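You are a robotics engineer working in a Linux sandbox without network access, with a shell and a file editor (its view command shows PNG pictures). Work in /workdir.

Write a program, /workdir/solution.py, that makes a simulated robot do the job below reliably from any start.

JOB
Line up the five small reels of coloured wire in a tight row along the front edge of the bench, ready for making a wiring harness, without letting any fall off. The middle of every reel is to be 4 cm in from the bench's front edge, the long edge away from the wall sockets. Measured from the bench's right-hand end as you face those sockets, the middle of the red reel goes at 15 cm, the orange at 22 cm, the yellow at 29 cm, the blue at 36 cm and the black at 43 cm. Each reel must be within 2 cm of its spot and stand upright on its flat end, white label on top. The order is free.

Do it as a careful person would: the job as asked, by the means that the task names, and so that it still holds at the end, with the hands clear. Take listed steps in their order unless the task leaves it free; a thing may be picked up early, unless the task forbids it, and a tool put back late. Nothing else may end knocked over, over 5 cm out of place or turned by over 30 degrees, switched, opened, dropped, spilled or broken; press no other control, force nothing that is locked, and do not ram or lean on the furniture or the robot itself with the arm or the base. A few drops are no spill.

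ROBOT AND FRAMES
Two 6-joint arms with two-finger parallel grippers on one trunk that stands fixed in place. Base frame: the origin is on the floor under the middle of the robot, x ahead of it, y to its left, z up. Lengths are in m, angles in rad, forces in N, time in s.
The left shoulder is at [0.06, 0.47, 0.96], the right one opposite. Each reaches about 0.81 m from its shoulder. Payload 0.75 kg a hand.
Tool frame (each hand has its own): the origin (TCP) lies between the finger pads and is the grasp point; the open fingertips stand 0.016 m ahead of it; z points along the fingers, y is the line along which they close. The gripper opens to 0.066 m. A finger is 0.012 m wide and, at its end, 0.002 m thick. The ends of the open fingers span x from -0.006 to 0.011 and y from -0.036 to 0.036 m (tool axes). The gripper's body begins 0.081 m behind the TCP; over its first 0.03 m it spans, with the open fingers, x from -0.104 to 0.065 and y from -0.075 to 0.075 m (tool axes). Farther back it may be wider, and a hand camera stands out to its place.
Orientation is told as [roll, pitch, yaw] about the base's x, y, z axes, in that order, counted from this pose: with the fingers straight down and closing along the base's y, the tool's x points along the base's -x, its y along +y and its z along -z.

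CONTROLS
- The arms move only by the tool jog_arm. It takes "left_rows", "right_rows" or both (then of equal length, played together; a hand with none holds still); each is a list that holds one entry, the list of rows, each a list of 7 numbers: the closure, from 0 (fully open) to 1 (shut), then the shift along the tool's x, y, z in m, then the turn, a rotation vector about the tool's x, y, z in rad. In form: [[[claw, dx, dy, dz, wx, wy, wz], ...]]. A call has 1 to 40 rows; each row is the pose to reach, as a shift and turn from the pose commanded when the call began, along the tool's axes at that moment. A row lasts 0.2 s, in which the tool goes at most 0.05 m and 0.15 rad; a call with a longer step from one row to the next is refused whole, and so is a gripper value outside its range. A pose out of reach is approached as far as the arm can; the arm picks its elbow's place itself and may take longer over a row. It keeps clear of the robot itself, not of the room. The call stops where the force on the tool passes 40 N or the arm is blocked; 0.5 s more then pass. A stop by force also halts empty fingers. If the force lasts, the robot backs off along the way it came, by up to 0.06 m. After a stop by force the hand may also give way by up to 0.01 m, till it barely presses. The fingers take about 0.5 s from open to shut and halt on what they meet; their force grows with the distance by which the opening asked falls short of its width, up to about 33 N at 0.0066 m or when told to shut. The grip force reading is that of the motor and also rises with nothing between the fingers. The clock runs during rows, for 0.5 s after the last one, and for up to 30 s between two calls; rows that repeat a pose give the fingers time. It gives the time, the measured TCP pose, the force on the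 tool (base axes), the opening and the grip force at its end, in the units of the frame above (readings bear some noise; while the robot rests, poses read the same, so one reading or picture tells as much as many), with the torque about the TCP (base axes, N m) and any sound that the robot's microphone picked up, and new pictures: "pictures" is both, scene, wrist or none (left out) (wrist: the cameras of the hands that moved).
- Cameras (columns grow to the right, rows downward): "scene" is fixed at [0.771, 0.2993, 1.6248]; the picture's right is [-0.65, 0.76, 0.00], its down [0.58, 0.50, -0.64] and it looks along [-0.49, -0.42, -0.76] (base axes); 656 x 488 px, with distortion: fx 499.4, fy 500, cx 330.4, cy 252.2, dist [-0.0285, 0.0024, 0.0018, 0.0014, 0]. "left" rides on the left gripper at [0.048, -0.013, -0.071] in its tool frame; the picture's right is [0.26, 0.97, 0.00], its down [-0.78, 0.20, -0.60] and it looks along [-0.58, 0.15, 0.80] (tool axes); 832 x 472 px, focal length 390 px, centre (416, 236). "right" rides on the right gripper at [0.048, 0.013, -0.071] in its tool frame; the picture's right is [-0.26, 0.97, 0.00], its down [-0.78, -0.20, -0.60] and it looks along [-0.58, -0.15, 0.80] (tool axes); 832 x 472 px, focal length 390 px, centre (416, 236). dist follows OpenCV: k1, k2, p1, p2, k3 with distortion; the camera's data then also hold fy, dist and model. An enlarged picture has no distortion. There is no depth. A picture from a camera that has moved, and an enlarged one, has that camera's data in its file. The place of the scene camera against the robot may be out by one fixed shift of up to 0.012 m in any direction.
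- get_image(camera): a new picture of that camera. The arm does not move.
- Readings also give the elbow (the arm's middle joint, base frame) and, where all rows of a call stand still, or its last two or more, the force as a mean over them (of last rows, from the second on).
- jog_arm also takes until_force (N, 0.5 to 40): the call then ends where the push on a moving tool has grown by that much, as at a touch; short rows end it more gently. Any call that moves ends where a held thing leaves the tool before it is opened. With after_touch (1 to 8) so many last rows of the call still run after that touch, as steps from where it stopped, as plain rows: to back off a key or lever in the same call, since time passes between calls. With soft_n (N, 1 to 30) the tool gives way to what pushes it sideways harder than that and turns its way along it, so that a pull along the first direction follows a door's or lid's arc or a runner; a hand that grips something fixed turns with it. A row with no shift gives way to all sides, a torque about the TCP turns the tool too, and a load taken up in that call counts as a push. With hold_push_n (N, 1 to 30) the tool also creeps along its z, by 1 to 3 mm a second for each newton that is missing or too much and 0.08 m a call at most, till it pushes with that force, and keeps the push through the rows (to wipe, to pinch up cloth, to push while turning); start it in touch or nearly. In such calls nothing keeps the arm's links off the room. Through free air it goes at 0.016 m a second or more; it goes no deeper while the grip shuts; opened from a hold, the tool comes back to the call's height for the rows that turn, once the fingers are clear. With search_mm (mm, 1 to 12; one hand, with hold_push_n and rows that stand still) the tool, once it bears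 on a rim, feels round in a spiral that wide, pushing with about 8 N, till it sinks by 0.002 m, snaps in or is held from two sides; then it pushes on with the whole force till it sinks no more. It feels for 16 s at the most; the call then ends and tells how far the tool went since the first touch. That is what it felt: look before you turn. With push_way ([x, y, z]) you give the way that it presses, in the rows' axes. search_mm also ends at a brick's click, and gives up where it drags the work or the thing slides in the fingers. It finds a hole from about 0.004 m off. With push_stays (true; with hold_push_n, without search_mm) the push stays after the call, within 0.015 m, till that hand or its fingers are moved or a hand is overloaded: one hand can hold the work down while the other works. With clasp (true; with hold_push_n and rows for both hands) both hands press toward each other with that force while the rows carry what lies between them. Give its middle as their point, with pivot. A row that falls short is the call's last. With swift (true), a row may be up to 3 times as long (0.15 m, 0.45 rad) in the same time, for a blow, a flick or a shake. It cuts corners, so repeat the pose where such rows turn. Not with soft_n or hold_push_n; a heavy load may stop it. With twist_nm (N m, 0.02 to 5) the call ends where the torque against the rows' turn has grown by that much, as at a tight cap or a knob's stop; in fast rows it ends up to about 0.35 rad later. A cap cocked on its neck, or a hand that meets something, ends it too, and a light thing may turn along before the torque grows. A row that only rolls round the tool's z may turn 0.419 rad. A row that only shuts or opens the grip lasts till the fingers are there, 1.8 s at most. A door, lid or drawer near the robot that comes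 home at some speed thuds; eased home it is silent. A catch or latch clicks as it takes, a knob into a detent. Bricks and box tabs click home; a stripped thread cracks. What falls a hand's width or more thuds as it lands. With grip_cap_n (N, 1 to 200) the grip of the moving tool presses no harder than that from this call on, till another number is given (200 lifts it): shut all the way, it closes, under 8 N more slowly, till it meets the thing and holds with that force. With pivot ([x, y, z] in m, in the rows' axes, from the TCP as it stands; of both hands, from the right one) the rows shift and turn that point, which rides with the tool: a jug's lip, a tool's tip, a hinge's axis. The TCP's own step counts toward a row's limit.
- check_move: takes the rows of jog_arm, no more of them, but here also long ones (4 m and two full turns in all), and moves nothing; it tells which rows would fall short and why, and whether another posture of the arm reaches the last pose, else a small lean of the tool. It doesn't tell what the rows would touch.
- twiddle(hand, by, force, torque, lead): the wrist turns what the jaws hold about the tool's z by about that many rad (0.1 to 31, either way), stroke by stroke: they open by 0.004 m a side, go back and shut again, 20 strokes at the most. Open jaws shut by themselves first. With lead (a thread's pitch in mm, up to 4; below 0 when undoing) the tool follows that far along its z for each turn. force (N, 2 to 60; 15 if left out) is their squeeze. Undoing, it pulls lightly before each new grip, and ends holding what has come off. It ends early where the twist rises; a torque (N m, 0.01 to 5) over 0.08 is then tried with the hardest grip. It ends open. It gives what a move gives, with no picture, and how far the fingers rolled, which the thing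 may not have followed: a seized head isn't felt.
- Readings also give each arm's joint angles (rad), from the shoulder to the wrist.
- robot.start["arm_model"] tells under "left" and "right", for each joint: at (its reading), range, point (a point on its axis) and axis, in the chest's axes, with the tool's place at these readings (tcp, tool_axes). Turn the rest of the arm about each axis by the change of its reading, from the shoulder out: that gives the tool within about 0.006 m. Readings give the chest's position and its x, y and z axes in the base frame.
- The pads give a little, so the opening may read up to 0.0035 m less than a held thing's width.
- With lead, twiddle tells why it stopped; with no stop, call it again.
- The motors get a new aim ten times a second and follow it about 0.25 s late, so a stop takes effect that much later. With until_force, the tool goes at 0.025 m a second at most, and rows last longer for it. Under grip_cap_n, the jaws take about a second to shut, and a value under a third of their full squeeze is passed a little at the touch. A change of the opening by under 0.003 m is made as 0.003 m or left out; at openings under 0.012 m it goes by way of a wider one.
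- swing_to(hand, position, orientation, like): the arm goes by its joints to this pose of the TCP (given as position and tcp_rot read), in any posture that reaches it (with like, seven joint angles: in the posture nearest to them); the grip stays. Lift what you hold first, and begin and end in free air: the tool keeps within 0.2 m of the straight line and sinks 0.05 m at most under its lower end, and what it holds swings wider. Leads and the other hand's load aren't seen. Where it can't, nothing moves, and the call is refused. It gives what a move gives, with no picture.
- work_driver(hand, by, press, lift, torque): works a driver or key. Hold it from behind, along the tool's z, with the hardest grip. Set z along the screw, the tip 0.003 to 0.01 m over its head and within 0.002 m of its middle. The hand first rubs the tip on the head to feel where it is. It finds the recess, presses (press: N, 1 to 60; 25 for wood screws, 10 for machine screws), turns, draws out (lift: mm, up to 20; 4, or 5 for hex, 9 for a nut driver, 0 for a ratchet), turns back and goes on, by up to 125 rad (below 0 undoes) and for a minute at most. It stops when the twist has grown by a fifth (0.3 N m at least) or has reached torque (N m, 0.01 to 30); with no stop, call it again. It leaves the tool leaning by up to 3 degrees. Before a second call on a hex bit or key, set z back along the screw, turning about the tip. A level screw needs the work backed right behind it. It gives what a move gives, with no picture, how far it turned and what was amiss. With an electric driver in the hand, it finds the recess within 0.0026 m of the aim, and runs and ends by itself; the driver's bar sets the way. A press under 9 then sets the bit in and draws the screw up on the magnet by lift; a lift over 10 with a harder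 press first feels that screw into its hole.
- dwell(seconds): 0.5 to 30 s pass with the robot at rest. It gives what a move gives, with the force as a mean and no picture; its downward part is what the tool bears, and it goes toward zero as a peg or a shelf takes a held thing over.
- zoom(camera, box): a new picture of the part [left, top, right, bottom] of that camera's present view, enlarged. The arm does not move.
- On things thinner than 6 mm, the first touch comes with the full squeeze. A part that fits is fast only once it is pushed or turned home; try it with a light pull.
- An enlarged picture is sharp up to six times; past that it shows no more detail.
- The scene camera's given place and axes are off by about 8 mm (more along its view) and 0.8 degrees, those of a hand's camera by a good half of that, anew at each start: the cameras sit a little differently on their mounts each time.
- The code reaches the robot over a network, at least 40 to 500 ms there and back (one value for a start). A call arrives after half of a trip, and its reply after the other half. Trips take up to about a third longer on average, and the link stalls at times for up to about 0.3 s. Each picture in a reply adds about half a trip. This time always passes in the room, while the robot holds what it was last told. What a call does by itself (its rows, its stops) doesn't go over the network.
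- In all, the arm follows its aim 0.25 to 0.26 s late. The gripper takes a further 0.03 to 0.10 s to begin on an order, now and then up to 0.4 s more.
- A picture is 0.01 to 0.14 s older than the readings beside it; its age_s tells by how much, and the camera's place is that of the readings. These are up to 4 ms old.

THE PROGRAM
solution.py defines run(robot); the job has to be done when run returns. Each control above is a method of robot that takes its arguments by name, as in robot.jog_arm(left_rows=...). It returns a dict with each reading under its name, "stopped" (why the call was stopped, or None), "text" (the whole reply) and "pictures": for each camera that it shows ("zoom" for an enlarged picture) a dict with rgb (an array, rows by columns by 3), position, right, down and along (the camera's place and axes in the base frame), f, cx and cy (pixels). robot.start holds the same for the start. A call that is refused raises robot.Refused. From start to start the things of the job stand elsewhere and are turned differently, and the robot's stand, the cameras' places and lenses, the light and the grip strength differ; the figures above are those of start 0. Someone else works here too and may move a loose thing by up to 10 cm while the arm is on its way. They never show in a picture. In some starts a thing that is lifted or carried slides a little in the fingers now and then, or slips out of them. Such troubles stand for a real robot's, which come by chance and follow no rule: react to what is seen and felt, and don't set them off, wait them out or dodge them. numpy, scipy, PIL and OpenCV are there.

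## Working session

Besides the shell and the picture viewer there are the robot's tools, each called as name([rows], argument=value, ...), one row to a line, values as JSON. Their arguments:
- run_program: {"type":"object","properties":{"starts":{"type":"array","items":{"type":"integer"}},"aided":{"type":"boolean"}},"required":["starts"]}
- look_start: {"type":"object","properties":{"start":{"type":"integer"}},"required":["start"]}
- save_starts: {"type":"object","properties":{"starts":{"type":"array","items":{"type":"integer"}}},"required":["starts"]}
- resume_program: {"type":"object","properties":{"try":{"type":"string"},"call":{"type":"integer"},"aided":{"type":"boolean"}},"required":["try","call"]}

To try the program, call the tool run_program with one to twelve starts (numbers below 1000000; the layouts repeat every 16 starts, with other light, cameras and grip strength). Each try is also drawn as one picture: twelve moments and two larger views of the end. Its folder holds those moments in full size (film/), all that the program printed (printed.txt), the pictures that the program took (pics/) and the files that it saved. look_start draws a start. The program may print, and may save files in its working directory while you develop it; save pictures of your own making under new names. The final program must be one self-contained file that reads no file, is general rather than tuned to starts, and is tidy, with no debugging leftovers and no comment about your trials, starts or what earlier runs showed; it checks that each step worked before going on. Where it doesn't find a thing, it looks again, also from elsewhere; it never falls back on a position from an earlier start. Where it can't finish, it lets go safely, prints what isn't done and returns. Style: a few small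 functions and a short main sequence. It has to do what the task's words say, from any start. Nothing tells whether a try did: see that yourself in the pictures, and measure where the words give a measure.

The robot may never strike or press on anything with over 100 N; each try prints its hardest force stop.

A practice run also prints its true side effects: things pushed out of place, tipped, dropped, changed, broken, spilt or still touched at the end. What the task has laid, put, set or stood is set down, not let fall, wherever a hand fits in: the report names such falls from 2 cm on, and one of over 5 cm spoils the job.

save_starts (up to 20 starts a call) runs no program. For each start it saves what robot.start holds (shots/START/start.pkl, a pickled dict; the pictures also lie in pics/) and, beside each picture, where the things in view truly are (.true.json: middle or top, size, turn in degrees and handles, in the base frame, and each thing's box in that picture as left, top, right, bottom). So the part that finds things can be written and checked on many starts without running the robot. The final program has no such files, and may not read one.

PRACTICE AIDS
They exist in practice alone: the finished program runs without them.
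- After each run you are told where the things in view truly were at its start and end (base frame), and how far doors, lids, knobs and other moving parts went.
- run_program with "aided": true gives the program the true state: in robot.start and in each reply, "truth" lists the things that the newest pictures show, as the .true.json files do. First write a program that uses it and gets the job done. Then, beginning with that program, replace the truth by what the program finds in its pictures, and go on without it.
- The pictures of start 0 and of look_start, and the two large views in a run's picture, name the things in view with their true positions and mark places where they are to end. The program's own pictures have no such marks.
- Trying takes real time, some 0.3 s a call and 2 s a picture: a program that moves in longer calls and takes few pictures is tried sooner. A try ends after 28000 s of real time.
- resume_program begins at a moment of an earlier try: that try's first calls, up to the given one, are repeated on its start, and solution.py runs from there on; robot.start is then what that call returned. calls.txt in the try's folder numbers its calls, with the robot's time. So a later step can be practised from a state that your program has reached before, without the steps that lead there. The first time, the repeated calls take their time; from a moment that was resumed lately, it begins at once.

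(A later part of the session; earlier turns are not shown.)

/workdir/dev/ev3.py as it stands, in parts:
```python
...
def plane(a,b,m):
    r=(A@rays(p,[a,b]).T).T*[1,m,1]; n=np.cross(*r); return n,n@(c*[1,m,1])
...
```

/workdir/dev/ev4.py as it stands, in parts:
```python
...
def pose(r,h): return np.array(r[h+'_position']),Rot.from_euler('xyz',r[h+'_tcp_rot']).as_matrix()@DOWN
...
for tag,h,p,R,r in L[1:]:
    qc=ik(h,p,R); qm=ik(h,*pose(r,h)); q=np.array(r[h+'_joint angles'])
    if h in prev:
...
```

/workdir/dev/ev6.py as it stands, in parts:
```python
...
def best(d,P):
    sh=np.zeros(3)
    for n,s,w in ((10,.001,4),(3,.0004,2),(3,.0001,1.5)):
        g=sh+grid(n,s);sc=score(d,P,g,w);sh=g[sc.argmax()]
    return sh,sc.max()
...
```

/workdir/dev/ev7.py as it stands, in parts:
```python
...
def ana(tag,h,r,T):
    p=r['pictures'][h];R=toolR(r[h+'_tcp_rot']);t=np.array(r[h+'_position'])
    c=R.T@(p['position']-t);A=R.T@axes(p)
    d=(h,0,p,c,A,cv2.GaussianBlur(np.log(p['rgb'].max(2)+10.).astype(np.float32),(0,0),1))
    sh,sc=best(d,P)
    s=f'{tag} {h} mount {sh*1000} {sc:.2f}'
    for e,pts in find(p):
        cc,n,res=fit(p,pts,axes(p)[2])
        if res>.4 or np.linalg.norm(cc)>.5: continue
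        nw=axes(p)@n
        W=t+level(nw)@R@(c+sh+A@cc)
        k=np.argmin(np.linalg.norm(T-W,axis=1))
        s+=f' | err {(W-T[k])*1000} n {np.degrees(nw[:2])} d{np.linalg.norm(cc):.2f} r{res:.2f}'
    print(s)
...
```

View /tmp/a.png

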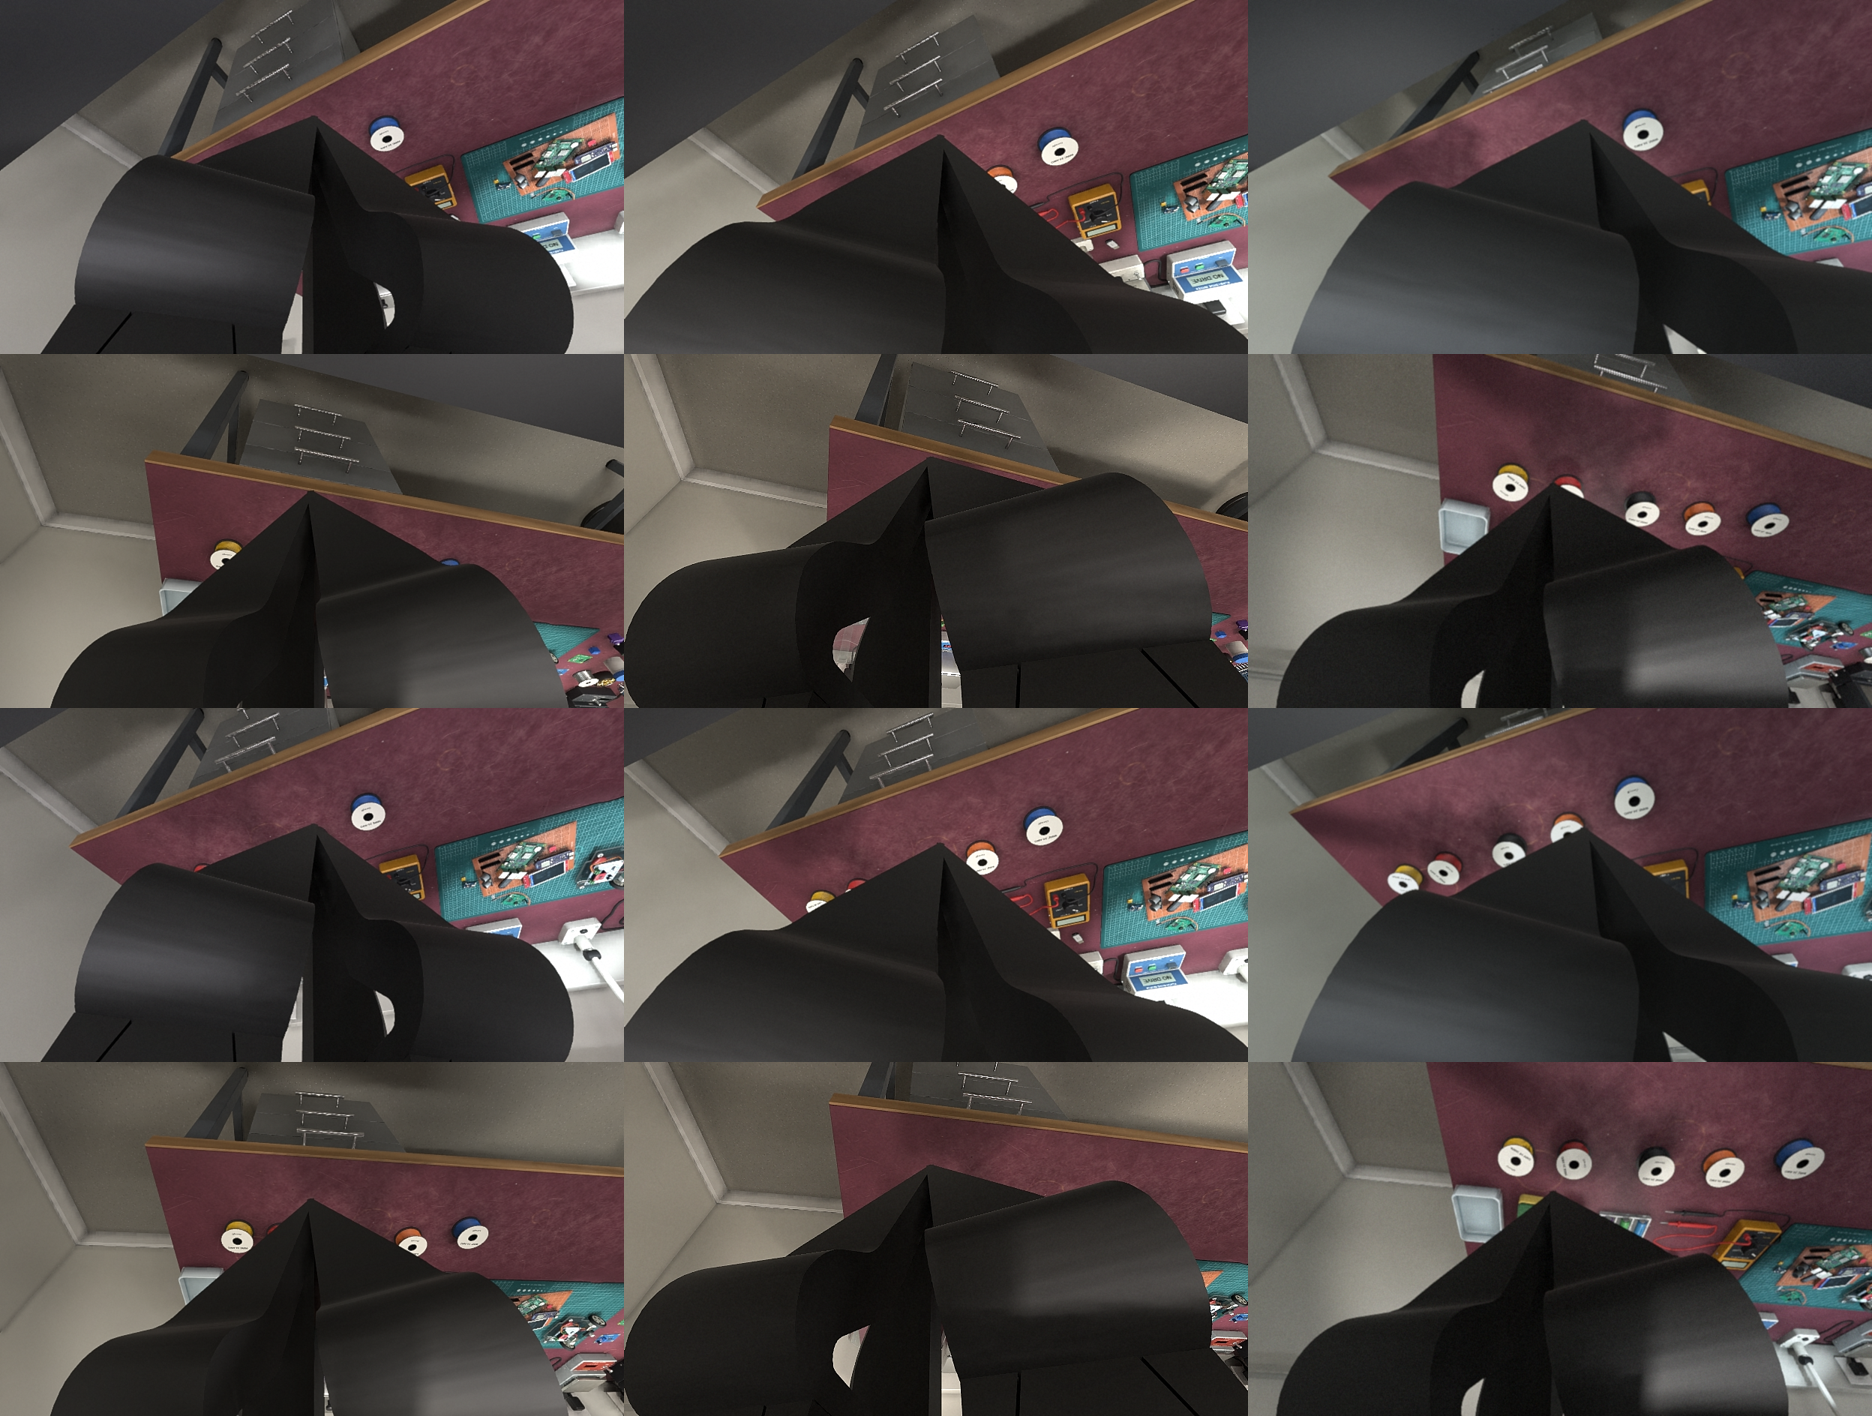

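```bash
cd /workdir/dev; cat > core.py <<'EOF'
"""Line up five wire reels along the front edge of the bench.

The right hand's camera maps the reels against the bench's corner. One reel at a time is then
taken under the eye of a hand camera, carried just above the bench and set down; after each the
bench is mapped again. Points on the bench are complex numbers: the real part is the distance in
from the front edge, the imaginary part the distance from the right-hand end.
"""
from collections import Counter, namedtuple

import cv2
import numpy as np
from scipy.ndimage import map_coordinates
from scipy.optimize import least_squares
from scipy.sparse.csgraph import dijkstra
from scipy.spatial.transform import Rotation

SPOTS = {"red": 0.04 + 0.15j, "orange": 0.04 + 0.22j, "yellow": 0.04 + 0.29j,
         "blue": 0.04 + 0.36j, "black": 0.04 + 0.43j}
HUES = {"red": 356, "orange": 22, "yellow": 47, "blue": 215}
RADIUS, WIRE_RADIUS, HEIGHT = 0.028, 0.024, 0.030
MAT_INSET = 0.002            # bare wood between the mat and the bench's front edge
GRIP_DEPTH = 0.008           # of the TCP under the label
CARRY_LOW, CARRY_OVER = 0.015, 0.042
NEAT, GOOD_ENOUGH, ALLOWED = 0.008, 0.014, 0.020
MAX_MOVES = 24

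OPEN, SHUT = 0.0, 1.0
UP = np.array([0.0, 0.0, 1.0])
FINGERS_DOWN = np.diag([-1.0, 1.0, -1.0])
UPPER_ARM, FOREARM, HAND = 0.306, 0.300, 0.200
# Outline of an open fingertip as the hand's camera sees it (tool frame), as three edges.
FINGER_EDGES = np.array([[[0.0125, 0.0455, -0.010], [0.0069, 0.0355, 0.016]],
                         [[0.0061, 0.0330, 0.016], [-0.0028, 0.0330, 0.016]],
                         [[-0.0028, 0.0330, 0.016], [-0.0079, 0.0330, -0.015]]])
# Where the overview is taken from: shifts of the hand from its usual place, tried in turn.
LOOKS = [(0, 0, 0), (-0.05, -0.06, 0), (0.04, 0.05, -0.02), (-0.10, 0.05, 0), (0.05, -0.14, 0.03)]
LEANS = np.radians([10, 20, 25, 30, 35, 40, 45, 50, 55])

Move = namedtuple("Move", "cost colour arm start goal lean yaws")


class Trouble(Exception):
    """A step did not work; the hand lets go and the bench is looked at afresh."""


def turn(axes, angles):
    return Rotation.from_euler(axes, angles).as_matrix()


def attitude(yaw, lean):
    """Tool axes with the fingers leaning forward by lean, toward the heading yaw."""
    return turn("ZY", [yaw, -lean]) @ FINGERS_DOWN


def flat(point):
    return point[..., 0] + 1j * point[..., 1]


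def solid(point, z):
    return np.stack(np.broadcast_arrays(np.real(point), np.imag(point), z), -1)


# ---------------------------------------------------------------- pictures

def sample(image, pixels):
    return map_coordinates(image, [pixels[..., 1], pixels[..., 0]], order=1, mode="nearest")


def ellipse_points(ellipse, scale):
    (x, y), (width, height), angle = ellipse
    around = np.linspace(0, 2 * np.pi, 72, endpoint=False)
    points = (width * np.cos(around) + 1j * height * np.sin(around)) * scale / 2
    return solid(points * np.exp(1j * np.radians(angle)) + complex(x, y), 0)[:, :2]


def trace_rim(white, ellipse):
    """Sub-pixel points of a bright disc's rim near this ellipse."""
    rim = ellipse_points(ellipse, 1)
    outward = (np.roll(rim, -1, 0) - np.roll(rim, 1, 0))[:, ::-1] * [1, -1]
    outward /= np.linalg.norm(outward, axis=1, keepdims=True)
    across = sample(white, rim[:, None] + np.linspace(-3, 3, 25)[:, None] * outward[:, None])
    inside, outside = across[:, :3].mean(1), across[:, -3:].mean(1)
    clear = outside < 0.7 * inside
    share = (across[clear] - outside[clear, None]) / (inside - outside)[clear, None]
    return rim[clear] + (np.clip(share, 0, 1).mean(1, keepdims=True) - 0.5) * 6.25 * outward[clear]


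def find_rims(rgb):
    """Rims of the whole white discs with a dark hole in the middle."""
    white = rgb.min(2).astype(np.float32)
    rims = []
    for level in (230, 200, 170, 145, 120, 100, 80, 65, 50):
        contours, tree = cv2.findContours((white > level).astype(np.uint8), cv2.RETR_CCOMP, cv2.CHAIN_APPROX_NONE)
        for contour, links in zip(contours, tree[0] if contours else []):
            if links[3] >= 0 or links[2] < 0 or len(contour) < 30:
                continue
            ellipse = cv2.fitEllipse(contour)
            middle, (short, long), _ = ellipse
            if (not 0 < 0.15 * long < short or abs(cv2.contourArea(contour) / (np.pi * short * long / 4) - 1) > 0.03
                    or any(np.linalg.norm(rim.mean(0) - middle) < short / 2 for rim in rims)):
                continue
            rim = trace_rim(white, ellipse)
            if len(rim) >= 56 and np.abs(cv2.fitEllipse(rim.astype(np.float32))[1][0] - short) < 4:
                rims.append(rim)
    return rims


def circle_middle(points):
    terms = np.column_stack([2 * points.real, 2 * points.imag, np.ones(len(points))])
    return complex(*np.linalg.lstsq(terms, abs(points) ** 2, rcond=None)[0][:2])


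def fit_labels(bundles):
    """From the rays to the rims of level labels: the turn that makes the rays' axes truly upright,
    the labels' depth under the camera and the mean misfit (rad)."""
    def misfit(guess):
        level, errors = Rotation.from_rotvec([*guess[:2], 0]).as_matrix(), []
        for rays in bundles:
            rays = rays @ level.T
            points = flat(rays) / -rays[:, 2] * guess[2]
            errors.append((abs(points - circle_middle(points)) - RADIUS) * -rays[:, 2] / guess[2])
        return np.concatenate([*errors, guess[:2] * 0.003])

    points = flat(bundles[0]) / bundles[0][:, 2]
    depth = RADIUS / abs(points - circle_middle(points)).mean()
    fit = least_squares(misfit, [0, 0, depth], loss="soft_l1", f_scale=0.0006, x_scale=0.01, gtol=None)
    return Rotation.from_rotvec([*fit.x[:2], 0]).as_matrix(), fit.x[2], np.abs(fit.fun[:-2]).mean()


class View:
    """A picture, levelled about the point pivot by the labels in it, and their middles."""

    def __init__(self, picture, pivot, mount_shift=0):
        self.rgb = picture["rgb"]
        self.lens = np.array([[picture["f"], 0, picture["cx"] - 0.5],
                              [0, picture.get("fy", picture["f"]), picture["cy"] - 0.5], [0, 0, 1]])
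        self.distortion = np.asarray(picture.get("dist", np.zeros(5)), float)
        self.axes = np.column_stack([picture["right"], picture["down"], picture["along"]])
        self.level, self.labels = np.eye(3), np.zeros((0, 3))
        rims, depths = [], []
        for rim in find_rims(self.rgb):
            if self.rays(rim)[:, 2].max() < -0.1:
                level, depth, misfit = fit_labels([self.rays(rim)])
                if misfit * picture["f"] < 0.3 and level[2, 2] > np.cos(0.25):
                    rims.append(rim)
                    depths.append(depth)
        if rims:
            usual = np.sort(depths)[(len(depths) - 1) // 2]
            rims = [rim for rim, depth in zip(rims, depths) if abs(depth / usual - 1) < 0.06]
            self.level, depth, _ = fit_labels([self.rays(rim) for rim in rims])
        self.axes = self.level @ self.axes
        self.place = pivot + self.level @ (picture["position"] + mount_shift - pivot)
        if rims:
            top = self.place[2] - depth
            self.labels = solid(np.array([circle_middle(self.on_plane(rim, top)) for rim in rims]), top)

    def rays(self, pixels):
        plain = cv2.undistortPoints(np.float64(pixels).reshape(-1, 1, 2), self.lens, self.distortion)[:, 0]
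        rays = np.column_stack([plain, np.ones(len(plain))]) @ self.axes.T
        return rays / np.linalg.norm(rays, axis=1, keepdims=True)

    def on_plane(self, pixels, z):
        rays = self.rays(pixels)
        return flat(self.place + rays * ((z - self.place[2]) / rays[:, 2:]))

    def colours_at(self, points):
        """The colours of those points that lie within the picture."""
        pixels = cv2.projectPoints((points - self.place) @ self.axes, np.zeros(3), np.zeros(3),
                                   self.lens, self.distortion)[0][:, 0].round().astype(int)
        pixels = pixels[((pixels >= 0) & (pixels < self.rgb.shape[1::-1])).all(1)]
        return self.rgb[pixels[:, 1], pixels[:, 0]].astype(float)

    def wire_tint(self, label):
        """The wire's colour as a share of the label's white, or None where too little of it shows."""
        toward = np.angle(flat(self.place - label)) + np.linspace(-0.8, 0.8, 15)[:, None]
        wire = solid(flat(label) + WIRE_RADIUS * np.exp(1j * toward), label[2] - np.linspace(0.008, 0.024, 9))
        wire = wire.reshape(-1, 3)
        over = flat(wire + (self.place - wire) * ((label[2] - wire[:, 2:]) / (self.place[2] - wire[:, 2:])))
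        wire = wire[abs(over[:, None] - flat(self.labels)).min(1) > RADIUS + 0.003]
        seen = self.colours_at(wire) if len(wire) else []
        if len(seen) < 20:
            return None
        paper = self.colours_at(solid(flat(label) + 0.02 * np.exp(1j * np.arange(40)), label[2]))
        return np.median(seen, 0) / np.median(paper, 0)

    def wire_colour(self, label):
        tint = self.wire_tint(label)
        if tint is None:
            return None
        hue, saturation, _ = cv2.cvtColor(np.float32([[tint]]), cv2.COLOR_RGB2HSV)[0, 0]
        if saturation < 0.35 or np.ptp(tint) < 0.06:
            return "black"
        return min(HUES, key=lambda name: abs((hue - HUES[name] + 180) % 360 - 180))


def mat_outline(view):
    """Points of the outline of the wine-red mat round the reels, on the bench's plane."""
    def redness(rgb):
        return ((rgb[..., 0] + rgb[..., 2]) / 2 - rgb[..., 1]) / (rgb.sum(-1) + 30)

    top = view.labels[0, 2] - HEIGHT
    around = (flat(view.labels)[:, None] + 0.06 * np.exp(1j * np.arange(40))).ravel()
    usual = np.percentile(redness(view.colours_at(solid(around, top))), 70)
    mat = redness(cv2.GaussianBlur(np.float32(view.rgb), (0, 0), 1)) > 0.45 * usual
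    contours, _ = cv2.findContours(np.uint8(mat), cv2.RETR_EXTERNAL, cv2.CHAIN_APPROX_NONE)
    pixels = np.vstack([np.zeros((0, 2))] + [c[:, 0] for c in contours if cv2.contourArea(c) > 1500])
    pixels = pixels[((pixels > 2) & (pixels < np.subtract(mat.shape[::-1], 3))).all(1)]
    return view.on_plane(pixels, top) if len(pixels) else np.zeros(0, complex)


def on_line(values, below):
    """Marks the thickest cluster among the values under a bound."""
    ranked = np.sort(values[values < below])
    if not len(ranked):
        return np.zeros(len(values), bool)
    low = ranked[np.argmax(np.searchsorted(ranked, ranked + 0.004) - np.arange(len(ranked)))]
    return (values >= low) & (values <= low + 0.004)


def find_corner(view):
    """The bench's right front corner and the direction inward from its front edge, or None."""
    outline, reels = mat_outline(view), flat(view.labels)
    outline = outline[abs(outline - reels.mean()) < 0.7]

    def front_of(inward):
        return on_line((outline / inward).real, (reels / inward).real.min() - 0.01)

    inward = max(np.exp(1j * np.radians(np.arange(-25, 25, 0.25))), key=lambda way: front_of(way).sum())
    front = outline[front_of(inward)] / inward
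    if len(front) < 120:
        return None
    inward *= np.exp(-1j * np.polyfit(front.imag, front.real, 1)[0])
    front, outline = outline[front_of(inward)] / inward, outline / inward
    side = outline[abs(outline.real - front.real.mean() - 0.08) < 0.075]
    side = side[on_line(side.imag, (reels / inward).imag.min() - 0.01)]
    if len(side) < 40 or abs(front.imag - side.imag.mean()).min() > 0.02:
        return None
    return complex(front.real.mean() - MAT_INSET, side.imag.mean()) * inward, inward


def find_mount_shift(shots):
    """How far a hand's camera sits from its stated place (tool axes), from the outline of the
    open fingers in shots of (picture, TCP, tool axes)."""
    edges = np.concatenate([FINGER_EDGES, FINGER_EDGES[:, ::-1] * [1, -1, 1]])
    way = np.repeat(edges[:, 1] - edges[:, 0], 12, 0)
    points = np.repeat(edges[:, 0], 12, 0) + way * np.tile(np.linspace(0.1, 0.9, 12), 6)[:, None]

    def contrast(shot, shifts, width):
        picture, tcp, tool = shot
        axes = np.column_stack([picture["right"], picture["down"], picture["along"]])

        def pixels(places):
            seen = (tcp + places @ tool.T - picture["position"]) @ axes
            return seen[..., :2] / seen[..., 2:] * picture["f"] + [picture["cx"] - 0.5, picture["cy"] - 0.5]

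        across = (pixels(points + 0.01 * way) - pixels(points))[:, ::-1] * [-1, 1]
        across *= width / np.linalg.norm(across, axis=1, keepdims=True)
        light = cv2.GaussianBlur(np.log(np.float32(picture["rgb"].max(2)) + 10), (0, 0), 1)
        outline = pixels(points - shifts[:, None])
        return np.clip(sample(light, outline + across) - sample(light, outline - across), -0.5, 0.5).mean(1)

    shift = np.zeros(3)
    for count, step, width in ((12, 0.0012, 4), (4, 0.0004, 2), (3, 0.0001, 1.5)):
        shifts = shift + step * (np.indices([2 * count + 1] * 3).reshape(3, -1).T - count)
        scores = np.mean([contrast(shot, shifts, width) for shot in shots], 0)
        shift = shifts[scores.argmax()]
    return shift if scores.max() > 0.15 else None


# ---------------------------------------------------------------- arms

class Arm:
    """One arm. Its first three joints stick within a dead band, which moves take up beforehand."""

    def __init__(self, robot, hand):
        self.robot, self.hand, self.grip = robot, hand, OPEN
        self.shoulder = np.add(robot.start["chest position"], robot.start["arm_model"][hand]["point"][1])
        self.mount_shift = np.zeros(3)
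        self.read(robot.start)
        self.command = self.tcp, self.tool

    def read(self, reply):
        self.tcp = np.array(reply[self.hand + "_position"])
        self.tool = turn("xyz", reply[self.hand + "_tcp_rot"]) @ FINGERS_DOWN
        self.width = reply[self.hand + "_grip_width"]
        if reply["stopped"]:
            self.command = self.aim(self.joints(self.tcp, self.tool), self.tool, np.zeros(3))
            raise Trouble(f"the {self.hand} arm was stopped: {reply['stopped']}")

    def joints(self, tcp, tool):
        """Waist, shoulder and elbow angles for a pose."""
        wrist = tcp - HAND * tool[:, 2] - self.shoulder
        span = min(np.linalg.norm(wrist), UPPER_ARM + FOREARM - 0.005)
        rise = np.arccos((UPPER_ARM ** 2 + span ** 2 - FOREARM ** 2) / (2 * UPPER_ARM * span))
        bend = np.arccos((span ** 2 - UPPER_ARM ** 2 - FOREARM ** 2) / (2 * UPPER_ARM * FOREARM))
        return np.array([np.angle(flat(wrist)), -rise - np.arctan2(wrist[2], abs(flat(wrist))), bend])

    @staticmethod
    def dead_band(joints):
        """Middle and half width of the lead of the command over each joint at rest."""
        out = UPPER_ARM * np.cos(joints[1]) + FOREARM * np.cos(joints[1] + joints[2])
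        return np.array([0, -0.0525 * out, -0.0065]), np.array([0.003, 0.0425 * out, 0.0095])

    def aim(self, joints, tool, pull):
        """The command for these joints, with each at pull (-1 to 1) within its dead band."""
        middle, half = self.dead_band(joints)
        lead = middle + half * pull
        waist, shoulder, elbow = joints + lead
        wrist = turn("ZY", [waist, shoulder]) @ ([UPPER_ARM, 0, 0] + turn("y", elbow) @ [FOREARM, 0, 0])
        tool = turn("ZYZ", [waist, lead[1] + lead[2], -joints[0]]) @ tool
        return self.shoulder + wrist + HAND * tool[:, 2], tool

    def send(self, commands):
        """Play commanded poses, in rows short enough for the arm."""
        poses = [self.command]
        for tcp, tool in commands:
            last_tcp, last_tool = poses[-1]
            twist = Rotation.from_matrix(last_tool.T @ tool).as_rotvec()
            count = 1 + int(max(np.linalg.norm(tcp - last_tcp) / 0.03, np.linalg.norm(twist) / 0.12))
            poses += [(last_tcp + (tcp - last_tcp) * k / count,
                       last_tool @ Rotation.from_rotvec(twist * k / count).as_matrix()) for k in range(1, count + 1)]
        for first in range(1, len(poses), 40):
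            base_tcp, base_tool = self.command
            rows = [[self.grip, *((tcp - base_tcp) @ base_tool).tolist(),
                     *Rotation.from_matrix(base_tool.T @ tool).as_rotvec().tolist()]
                    for tcp, tool in poses[first:first + 40]]
            reply = self.robot.jog_arm(**{self.hand + "_rows": [rows]})
            self.command = poses[first + len(rows) - 1]
            self.read(reply)

    def follow(self, path):
        """Lead the TCP through closely spaced poses."""
        joints, aimed = self.joints(self.tcp, self.tool), self.joints(*self.command)
        middle, half = self.dead_band(joints)
        pull = np.clip((aimed - joints - middle) / half, -1.4, 1.4)
        sag = aimed - joints
        tool = turn("ZYZ", [joints[0], -sag[1] - sag[2], -aimed[0]]) @ self.command[1]
        wrist_error = tool.T @ self.tool
        commands = []
        for tcp, next_tool in path:
            next_joints = self.joints(tcp, next_tool @ wrist_error)
            step = next_joints - joints
            next_pull = np.where(step > 0.001, np.maximum(pull, 0.9), np.where(step < -0.001, np.minimum(pull, -0.9), pull))
            if (next_pull != pull).any():
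                commands.append(self.aim(joints, tool, next_pull))
            joints, tool, pull = next_joints, next_tool, next_pull
            commands.append(self.aim(joints, tool, pull))
        self.send(commands + commands[-1:])

    def move(self, tcp, tool, step=0.015):
        """Go straight to a pose."""
        count = 1 + int(np.linalg.norm(tcp - self.tcp) / step)
        twist = Rotation.from_matrix(tool.T @ self.tool).as_rotvec()
        self.follow([(tcp + (self.tcp - tcp) * left, tool @ Rotation.from_rotvec(twist * left).as_matrix())
                     for left in np.linspace(1, 0, count + 1)[1:]])

    def settle(self, tcp, tool, within):
        for _ in range(4):
            if np.linalg.norm(tcp - self.tcp) < within:
                return
            self.move(tcp, tool)

    def swing(self, tcp, tool):
        """Go to a pose through free air."""
        try:
            reply = self.robot.swing_to(hand=self.hand, position=tcp.tolist(),
                                        orientation=Rotation.from_matrix(tool @ FINGERS_DOWN).as_euler("xyz").tolist(),
                                        like=self.robot.start[self.hand + "_joint angles"])
        except self.robot.Refused as refusal:
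            raise Trouble(f"the {self.hand} arm cannot get there: {refusal}") from refusal
        self.command = tcp, tool
        self.read(reply)

    def park(self):
        inward = -np.sign(self.shoulder[1])
        tcp = self.shoulder + [0.20, 0.12 * inward, 0.10]
        if np.linalg.norm(tcp - self.tcp) > 0.03:
            self.swing(tcp, attitude(0.4 * inward, 0))

    def set_grip(self, grip):
        self.grip = grip
        self.send([self.command] * 3)

    def relax(self):
        """Stop pressing, without moving."""
        self.send([self.aim(self.joints(self.tcp, self.tool), self.tool, np.zeros(3))])

    def holds_reel(self):
        return self.grip == SHUT and abs(self.width - 2 * RADIUS) < 0.007

    def shot(self):
        reply = self.robot.get_image(camera=self.hand)
        return reply["pictures"][self.hand], self.tcp, self.tool

    def look(self):
        picture, tcp, tool = self.shot()
        return View(picture, tcp, tool @ self.mount_shift)

    def calibrate(self):
        """Find where the camera sits against the fingers, over several backgrounds."""
        shots = [(self.robot.start["pictures"][self.hand], self.tcp, self.tool)]
        inward = -np.sign(self.shoulder[1])
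        for yaw in (0.0, 0.4, -0.4):
            self.swing(self.shoulder + [0.25, 0.25 * inward, 0.08], attitude(yaw * inward, 0))
            shots.append(self.shot())
            shift = find_mount_shift(shots)
            if shift is not None:
                self.mount_shift = shift
                return self.park()
        raise Trouble(f"the {self.hand} camera does not show its fingers")


# ---------------------------------------------------------------- the bench

class Bench:
    """Ties points on the bench to the places that the arms read there."""

    def __init__(self, middle):
        self.top = middle[2]
        self.rough_inward, self.level = 1 + 0j, np.eye(3)
        self.ties = {"look": ("right", 0.16 + 0.35j, flat(middle))}

    def tie(self, name, arm, point, place):
        self.ties[name] = arm.hand, point, place

    def inward(self):
        hands, points, places = map(np.array, zip(*self.ties.values()))
        total = 0.005 * self.rough_inward
        for hand in set(hands):
            own = hands == hand
            total += np.vdot(points[own] - points[own].mean(), places[own] - places[own].mean())
        return total / abs(total)

    def place(self, arm, point):
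        hands, points, places = map(np.array, zip(*self.ties.values()))
        weights = np.where(hands == arm.hand, 1, 0.01) / (abs(points - point) ** 2 + 0.05 ** 2) ** 2
        return np.average(places + (point - points) * self.inward(), weights=weights)


def rough_middle(robot):
    """About where the reels stand, from the start's pictures; failing that, straight ahead."""
    for picture in (robot.start["pictures"][camera] for camera in ("scene", "right", "left")):
        labels = View(picture, picture["position"]).labels
        if len(labels):
            return labels.mean(0)
    return np.add(robot.start["chest position"], [0.45, 0, -0.15])


def map_view(view, arm, bench):
    """The reels that a view shows, as points on the bench, if it shows the corner too."""
    found = find_corner(view) if len(view.labels) else None
    if found is None:
        return {}
    corner, inward = found
    bench.rough_inward, bench.level, bench.top = inward, view.level, view.labels[0, 2]
    bench.tie("look", arm, (flat(arm.tcp) - corner) / inward, flat(arm.tcp))
    colours = [view.wire_colour(label) for label in view.labels]
    return {colour: (flat(label) - corner) / inward for colour, label in zip(colours, view.labels)
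            if colour and colours.count(colour) == 1}


def survey(arms, bench):
    """Map the reels from above, with the fingers shut and open and from several places."""
    arms["left"].park()
    arm, reels = arms["right"], {}
    for shift in LOOKS:
        tcp = solid(bench.place(arm, -0.10 + 0.19j), bench.top + 0.335) + shift
        try:
            arm.swing(tcp, bench.level.T @ turn("ZYZ", [np.angle(bench.inward()), -0.19, 0.26]) @ FINGERS_DOWN)
        except Trouble as trouble:
            print(trouble)
            continue
        for grip in (SHUT, OPEN):
            arm.set_grip(grip)
            if len(reels) < len(SPOTS):
                reels = {**map_view(arm.look(), arm, bench), **reels}
        if len(reels) == len(SPOTS):
            break
    return reels


# ---------------------------------------------------------------- planning

def grips(arm, bench, point, others):
    """For each lean, the cost of the best grip on a reel at this point, and that grip's yaw."""
    out = bench.place(arm, point) - flat(arm.shoulder)
    swivel, lean = np.radians(np.arange(-70, 71, 10)), LEANS[:, None]
    heading = out / abs(out) * np.exp(1j * swivel)
    span = np.hypot(abs(out - HAND * np.sin(lean) * heading), bench.top + HAND * np.cos(lean) - arm.shoulder[2])
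    cost = 2 * lean + 12 * np.maximum(lean - 0.55, 0) + swivel ** 2 * (0.3 + 6 * lean ** 2)
    cost = np.where(span < 0.582, cost + (np.maximum(span - 0.54, 0) / 0.015) ** 2, np.inf)
    body = np.where(lean > 0.65, 0.05, -1)
    for offset, radius in ((0.037j - 0.005, 0.012), (-0.037j - 0.005, 0.012), (0.03j - 0.11, body), (-0.03j - 0.11, body)):
        part = point + offset * heading / bench.inward()
        for other in others:
            cost = cost + (np.maximum(0.02 - (abs(part - other) - RADIUS - radius), 0) / 0.008) ** 2
    return cost.min(1), np.angle(heading)[cost.argmin(1)]


def best_move(arms, bench, colour, start, goal, others):
    """The hand, lean and yaws that suit both ends of a move best."""
    moves = []
    for arm in arms.values():
        (pick_cost, pick_yaw), (put_cost, put_yaw) = (grips(arm, bench, point, others) for point in (start, goal))
        k = np.argmin(pick_cost + put_cost)
        moves.append(Move(pick_cost[k] + put_cost[k], colour, arm, start, goal, LEANS[k], (pick_yaw[k], put_yaw[k])))
    return min(moves, key=lambda move: move.cost)


def room_at(point, others):
    return min((abs(point - other) for other in others), default=1) - 2 * RADIUS


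def plan(arms, bench, reels, wanted):
    """The easiest next move: to a reel's spot, or to a free place on the way to it, from which the
    other arm can go on or which clears another reel's spot."""
    moves = []
    for colour in wanted:
        start, spot = reels[colour], SPOTS[colour]
        others = [point for name, point in reels.items() if name != colour]
        nudges = [spot + 1j * nudge for nudge in (0, 0.003, -0.003, 0.006, -0.006)]
        goal = next((point for point in nudges if room_at(point, others) > 0.008), None)
        if goal is not None:
            moves.append(best_move(arms, bench, colour, start, goal, others))
        blocks = room_at(start, [point for name, point in SPOTS.items() if name != colour]) < 0.014
        for stop in (depth + 1j * along for depth in (0.125, 0.15) for along in np.arange(0.15, 0.5, 0.025)):
            if (goal is not None or blocks) and room_at(stop, others) > 0.03 and abs(stop - start) > 0.03:
                first = best_move(arms, bench, colour, start, stop, others)
                second = best_move(arms, bench, colour, stop, spot, others if goal is not None else [])
                moves.append(first._replace(cost=first.cost + second.cost + (2 if goal is not None else 20)))
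    return min((move for move in moves if np.isfinite(move.cost)), key=lambda move: move.cost, default=None)


def route(start, goal, others):
    """Corners of a way that keeps well off the other reels and the edge, and the height to carry at."""
    grid = np.arange(0.06, 0.21, 0.0125)[:, None] + 1j * np.arange(0.08, 0.62, 0.0125)
    nodes = np.concatenate([[start, goal], grid.ravel()])
    legs = nodes - nodes[:, None]
    room = np.ones(legs.shape)
    for other in others:
        share = np.clip(((other - nodes[:, None]) * legs.conj()).real / (abs(legs) ** 2 + 1e-12), 0, 1)
        room = np.minimum(room, abs(nodes[:, None] + share * legs - other) - 2 * RADIUS)
    tightest = min(0.012, room[0, 0] - 0.001, room[1, 1] - 0.001)
    ends = np.minimum(np.diag(room), np.diag(room)[:, None])
    cost = 0.02 + abs(legs) * (1 + np.maximum(0.03 - room, 0) / 0.004) + 30 * np.maximum(np.minimum(ends, 0.03) - room, 0)
    total, before = dijkstra(np.where(room > tightest, cost, 0), indices=1, return_predecessors=True)
    if not np.isfinite(total[0]):
        return [start, goal], CARRY_OVER
    corners = [0]
    while corners[-1] != 1:
        corners.append(before[corners[-1]])
    return list(nodes[corners]), CARRY_LOW


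# ---------------------------------------------------------------- moving a reel

def sight(arm, colour, expected, within):
    """The middle of the label near where it is expected, and the levelling turn of that view."""
    view = arm.look()
    for label in view.labels:
        if np.linalg.norm(label - expected) < within and view.wire_colour(label) in (colour, None):
            return label, view.level
    raise Trouble(f"the {colour} reel is not where it was")


def pick(move, bench):
    """Close in on the reel along the fingers, correcting by sight, and grip it."""
    arm, upright = move.arm, attitude(move.yaws[0], move.lean)
    label = solid(bench.place(arm, move.start), bench.top)
    arm.swing(label - 0.11 * upright[:, 2] + 0.02 * UP, upright)
    label, level = sight(arm, move.colour, label, 0.035)
    bench.tie(len(bench.ties), arm, move.start, flat(label))
    for _ in range(5):
        arm.settle(label - GRIP_DEPTH * UP - 0.046 * upright[:, 2], level.T @ upright, 0.0015)
        label, level = sight(arm, move.colour, label, 0.015)
        off = (label - GRIP_DEPTH * UP - arm.tcp) @ level @ arm.tool
        if abs(off[1]) < 0.0015 and abs(off[0]) < 0.005:
            break
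    else:
        raise Trouble(f"the hand does not come to rest over the {move.colour} reel")
    bench.tie(len(bench.ties) - 1, arm, move.start, flat(label))
    arm.move(label - GRIP_DEPTH * UP, level.T @ upright, step=0.008)
    arm.settle(label - GRIP_DEPTH * UP, level.T @ upright, 0.003)
    if np.linalg.norm(label - GRIP_DEPTH * UP - arm.tcp) > 0.007:
        raise Trouble(f"the fingers do not get down beside the {move.colour} reel")
    arm.set_grip(SHUT)
    if not arm.holds_reel():
        raise Trouble(f"the fingers closed to {arm.width:.3f} m, not on the {move.colour} reel")
    return level


def held_offset(arm):
    """From the TCP to the middle of the held reel's label, seen from above; zero where it does not show."""
    if not arm.holds_reel():
        raise Trouble("the reel slipped out of the fingers")
    offsets = [label - arm.tcp for label in arm.look().labels]
    return next((flat(offset) for offset in offsets if np.linalg.norm(offset) < 0.025), 0)


def carry(move, bench, level, others):
    """Lift the reel a little and bring it over its goal; gives the height of the lift."""
    arm = move.arm
    corners, lift = route(move.start, move.goal, others)
    height = arm.tcp[2] + lift
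    arm.settle(solid(flat(arm.tcp), height), level.T @ attitude(move.yaws[0], move.lean), 0.003)
    held_offset(arm)
    corners = np.array([flat(arm.tcp)] + [bench.place(arm, corner) for corner in corners[1:]])
    gone = np.concatenate([[0], np.cumsum(abs(np.diff(corners)))])
    count = 2 + int(gone[-1] / 0.012 + abs(move.yaws[1] - move.yaws[0]) / 0.2)
    shares = np.linspace(0, 1, count + 1)[1:]
    path = [(solid(np.interp(share * gone[-1], gone, corners), height),
             level.T @ attitude(np.interp(share, [0.1, 0.7], move.yaws), move.lean)) for share in shares]
    arm.follow(path)
    offset = held_offset(arm)
    arm.settle(solid(corners[-1] - offset, height), path[-1][1], 0.002)
    if not arm.holds_reel():
        raise Trouble("the reel slipped out of the fingers")
    return lift, offset


def set_down(arm, drop):
    """Lower the held reel till the bench stops it, and stop pressing."""
    aim, tool = arm.tcp - (drop + 0.006) * UP, arm.tool
    for _ in range(8):
        arm.move(aim, tool, step=0.005)
        if arm.tcp[2] - aim[2] > 0.004:
            return arm.relax()
        aim = solid(flat(aim), arm.tcp[2] - 0.007)
    raise Trouble("the reel does not meet the bench")


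def withdraw(arm):
    """Open the fingers and draw them back along their length, then upward."""
    arm.set_grip(OPEN)
    tool = arm.tool
    arm.move(arm.tcp - 0.035 * tool[:, 2] + 0.01 * UP, tool, step=0.008)
    arm.move(arm.tcp - 0.04 * tool[:, 2] + 0.04 * UP, tool, step=0.025)


def recover(arm, bench):
    """Set down whatever is still held and get the hand clear."""
    for _ in range(3):
        try:
            if arm.holds_reel():
                set_down(arm, max(arm.tcp[2] - bench.top + GRIP_DEPTH, 0))
            if arm.tcp[2] < bench.top + 0.06:
                withdraw(arm)
            return
        except Trouble as trouble:
            print(trouble)


def move_reel(arms, bench, reels, move):
    """Do one move; gives the place at which the arm read the reel when it let go, or None."""
    others = [point for colour, point in reels.items() if colour != move.colour]
    try:
        for arm in arms.values():
            if arm is not move.arm:
                arm.park()
        level = pick(move, bench)
        lift, offset = carry(move, bench, level, others)
        set_down(move.arm, lift)
        place = flat(move.arm.tcp) + offset
        withdraw(move.arm)
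        return place
    except Trouble as trouble:
        print(trouble)
        recover(move.arm, bench)
        return None


def line_up(arms, bench):
    """Map, move one reel, and again, till all are on their spots; gives the last map."""
    reels, placings = survey(arms, bench), Counter()
    for _ in range(MAX_MOVES):
        wanted = [colour for colour, point in reels.items()
                  if abs(point - SPOTS[colour]) > (NEAT if placings[colour] < 2 else GOOD_ENOUGH)]
        move = plan(arms, bench, reels, wanted)
        if move is None:
            break
        place = move_reel(arms, bench, reels, move)
        reels = survey(arms, bench)
        if place is not None and abs(reels.get(move.colour, np.inf) - move.goal) < ALLOWED:
            bench.tie(len(bench.ties), move.arm, reels[move.colour], place)
            placings[move.colour] += abs(move.goal - SPOTS[move.colour]) < NEAT
    return reels


def report(reels):
    for colour, spot in SPOTS.items():
        if colour not in reels:
            print(f"NOT DONE: the {colour} reel was not seen standing on the bench")
        else:
            off = abs(reels[colour] - spot)
            print(f"{'done' if off < ALLOWED else 'NOT DONE'}: the {colour} reel is {off * 1000:.0f} mm from its spot")


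def run(robot):
    arms = {hand: Arm(robot, hand) for hand in ("left", "right")}
    try:
        for arm in arms.values():
            arm.calibrate()
        report(line_up(arms, Bench(rough_middle(robot))))
        arms["right"].park()
    except Trouble as trouble:
        print(f"NOT DONE: the row is not finished, since {trouble}")
EOF
cat > ev8.py <<'EOF'
import pickle,numpy as np,time
from core import *
np.set_printoptions(precision=1,suppress=True,linewidth=200)
names=['yellow','red','black','orange','blue']
for s in [0,5,7,10,11,13,14]:
    st,L=pickle.load(open(f'../runs/007_start{s}/log.pkl','rb'))
    b=[t for t in st['truth'] if 'bench' in t['name']][0]['centre'];corner=complex(b[0]-.423,b[1]-.9)
    T=sorted([complex(*t['centre'][:2])-corner for t in st['truth'] if 'reel' in t['name']],key=lambda c:c.imag);T=dict(zip(names,T))
    for h in ('left','right'):
        def shot(r): return r['pictures'][h],np.array(r[h+'_position']),turn('xyz',r[h+'_tcp_rot'])@FINGERS_DOWN
        t0=time.time();sh=find_mount_shift([shot(st),shot(L[0][1])]);t1=time.time()
        for tag,r in L:
            p,tcp,tool=shot(r);t2=time.time();v=View(p,tcp,tool@sh)
            if not len(v.labels): continue
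            c=find_corner(v);t3=time.time()
            out=f'{s} {h} {tag} sh{sh*1000} top{v.labels[0,2]:.4f} n{len(v.labels)} t{t3-t2:.2f}'
            if c: out+=f' yaw{np.degrees(np.angle(c[1])):.1f}'
            for l in v.labels:
                col=v.wire_colour(l); out+=f' {col}'
                if c and col: e=((flat(l)-c[0])/c[1]-T[col])*1000; out+=f'({e.real:.1f},{e.imag:.1f})'
            print(out)
EOF
python3 ev8.py
```

```text
0 left open sh[-2.1 -1.8  3.2] top0.8328 n4 t0.07 orange yellow red black
0 left 0 sh[-2.1 -1.8  3.2] top0.8338 n1 t0.05 blue
0 left 1 sh[-2.1 -1.8  3.2] top0.8348 n1 t0.06 yaw3.6 blue(-4.7,-6.4)
0 right open sh[-0.4 -1.8  5.3] top0.8313 n4 t0.06 yaw0.3 yellow(-6.0,-2.7) orange(-7.4,-10.4) black(-7.4,-7.4) red(-6.9,-4.5)
0 right 1 sh[-0.4 -1.8  5.3] top0.8348 n2 t0.05 yaw0.3 orange(-6.6,-9.4) blue(-5.9,-12.2)
5 left open sh[-3.5  0.  -3.4] top0.8317 n4 t0.06 yellow red black orange
5 left 0 sh[-3.5  0.  -3.4] top0.8311 n1 t0.04 blue
5 left 1 sh[-3.5  0.  -3.4] top0.8338 n1 t0.05 blue
5 right open sh[-0.9 -4.1  3.5] top0.8333 n4 t0.07 yaw1.8 orange(-7.9,-13.0) black(-8.3,-9.7) red(-7.2,-5.9) yellow(-7.4,-3.9)
5 right 1 sh[-0.9 -4.1  3.5] top0.8298 n1 t0.05 yaw1.4 blue(-5.5,-9.8)
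7 left open sh[-2.5  3.4  4.4] top0.8317 n5 t0.08 red orange yellow black blue
7 left 1 sh[-2.5  3.4  4.4] top0.8354 n1 t0.05 yaw-6.5 blue(-5.3,-12.3)
7 right open sh[ 2.3  3.6 -1.3] top0.8357 n3 t0.07 yaw2.1 red(-6.4,-4.5) yellow(-6.4,-2.8) black(-7.0,-7.8)
7 right 0 sh[ 2.3  3.6 -1.3] top0.8299 n1 t0.06 yaw2.4 blue(-5.5,-8.2)
7 right 1 sh[ 2.3  3.6 -1.3] top0.8364 n4 t0.07 yaw2.4 orange(-5.6,-9.5) yellow(-5.9,-3.0) black(-5.9,-7.4) blue(-5.1,-11.8)
10 left open sh[-1.1  1.6 11.1] top0.8341 n4 t0.08 yellow red black orange
10 left 0 sh[-1.1  1.6 11.1] top0.8330 n1 t0.06 blue
10 left 1 sh[-1.1  1.6 11.1] top0.8342 n1 t0.06 yaw0.3 blue(-4.6,-7.5)
10 right open sh[-5.2 -1.1 -1.4] top0.8309 n4 t0.09 yaw-1.7 orange(-3.3,-4.2) black(-3.4,-3.2) red(-3.2,-2.0) yellow(-3.1,-1.5)
11 left open sh[-0.7  1.4 -2.1] top0.8314 n5 t0.08 yellow red black orange blue
11 left 0 sh[-0.7  1.4 -2.1] top0.8309 n1 t0.05 blue
11 left 1 sh[-0.7  1.4 -2.1] top0.8327 n1 t0.06 yaw1.8 blue(-4.6,-7.8)
11 right open sh[ 3.2 -1.6  2.5] top0.8345 n3 t0.07 yaw1.1 orange(-5.5,-7.9) black(-5.7,-6.0) red(-5.3,-3.7)
11 right 0 sh[ 3.2 -1.6  2.5] top0.8066 n1 t0.05 black
11 right 1 sh[ 3.2 -1.6  2.5] top0.8370 n2 t0.06 yaw0.5 yellow(-4.7,-2.9) blue(-5.1,-10.7)
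13 left open sh[ 3.   2.2 -7.1] top0.8337 n5 t0.06 yellow red black orange blue
13 left 0 sh[ 3.   2.2 -7.1] top0.8346 n2 t0.05 orange blue
13 left 1 sh[ 3.   2.2 -7.1] top0.8353 n2 t0.05 yaw2.2 orange(-5.0,-9.9) blue(-4.4,-11.9)
13 right open sh[ 0.6  0.1 -2.7] top0.8358 n3 t0.07 yaw-0.3 yellow(-5.4,-3.0) black(-6.4,-8.2) red(-5.9,-5.7)
13 right 0 sh[ 0.6  0.1 -2.7] top0.7985 n1 t0.06 yaw0.4 blue(-0.9,16.4)
13 right 1 sh[ 0.6  0.1 -2.7] top0.8325 n3 t0.07 yaw-0.2 orange(-5.0,-7.5) black(-4.9,-5.2) blue(-4.9,-10.2)
14 left open sh[-6.1 -3.9  7.8] top0.8327 n5 t0.07 yellow red black orange blue
14 left 0 sh[-6.1 -3.9  7.8] top0.8346 n1 t0.05 yaw-2.3 blue(-4.8,-12.1)
14 left 1 sh[-6.1 -3.9  7.8] top0.8343 n2 t0.05 yaw-2.1 red(-6.2,-8.5) blue(-4.2,-15.7)
14 right open sh[1.  1.6 1.3] top0.8330 n3 t0.06 red black yellow
14 right 0 sh[1.  1.6 1.3] top0.8362 n3 t0.06 orange yellow blue
14 right 1 sh[1.  1.6 1.3] top0.8345 n5 t0.07 orange yellow black red blue
```

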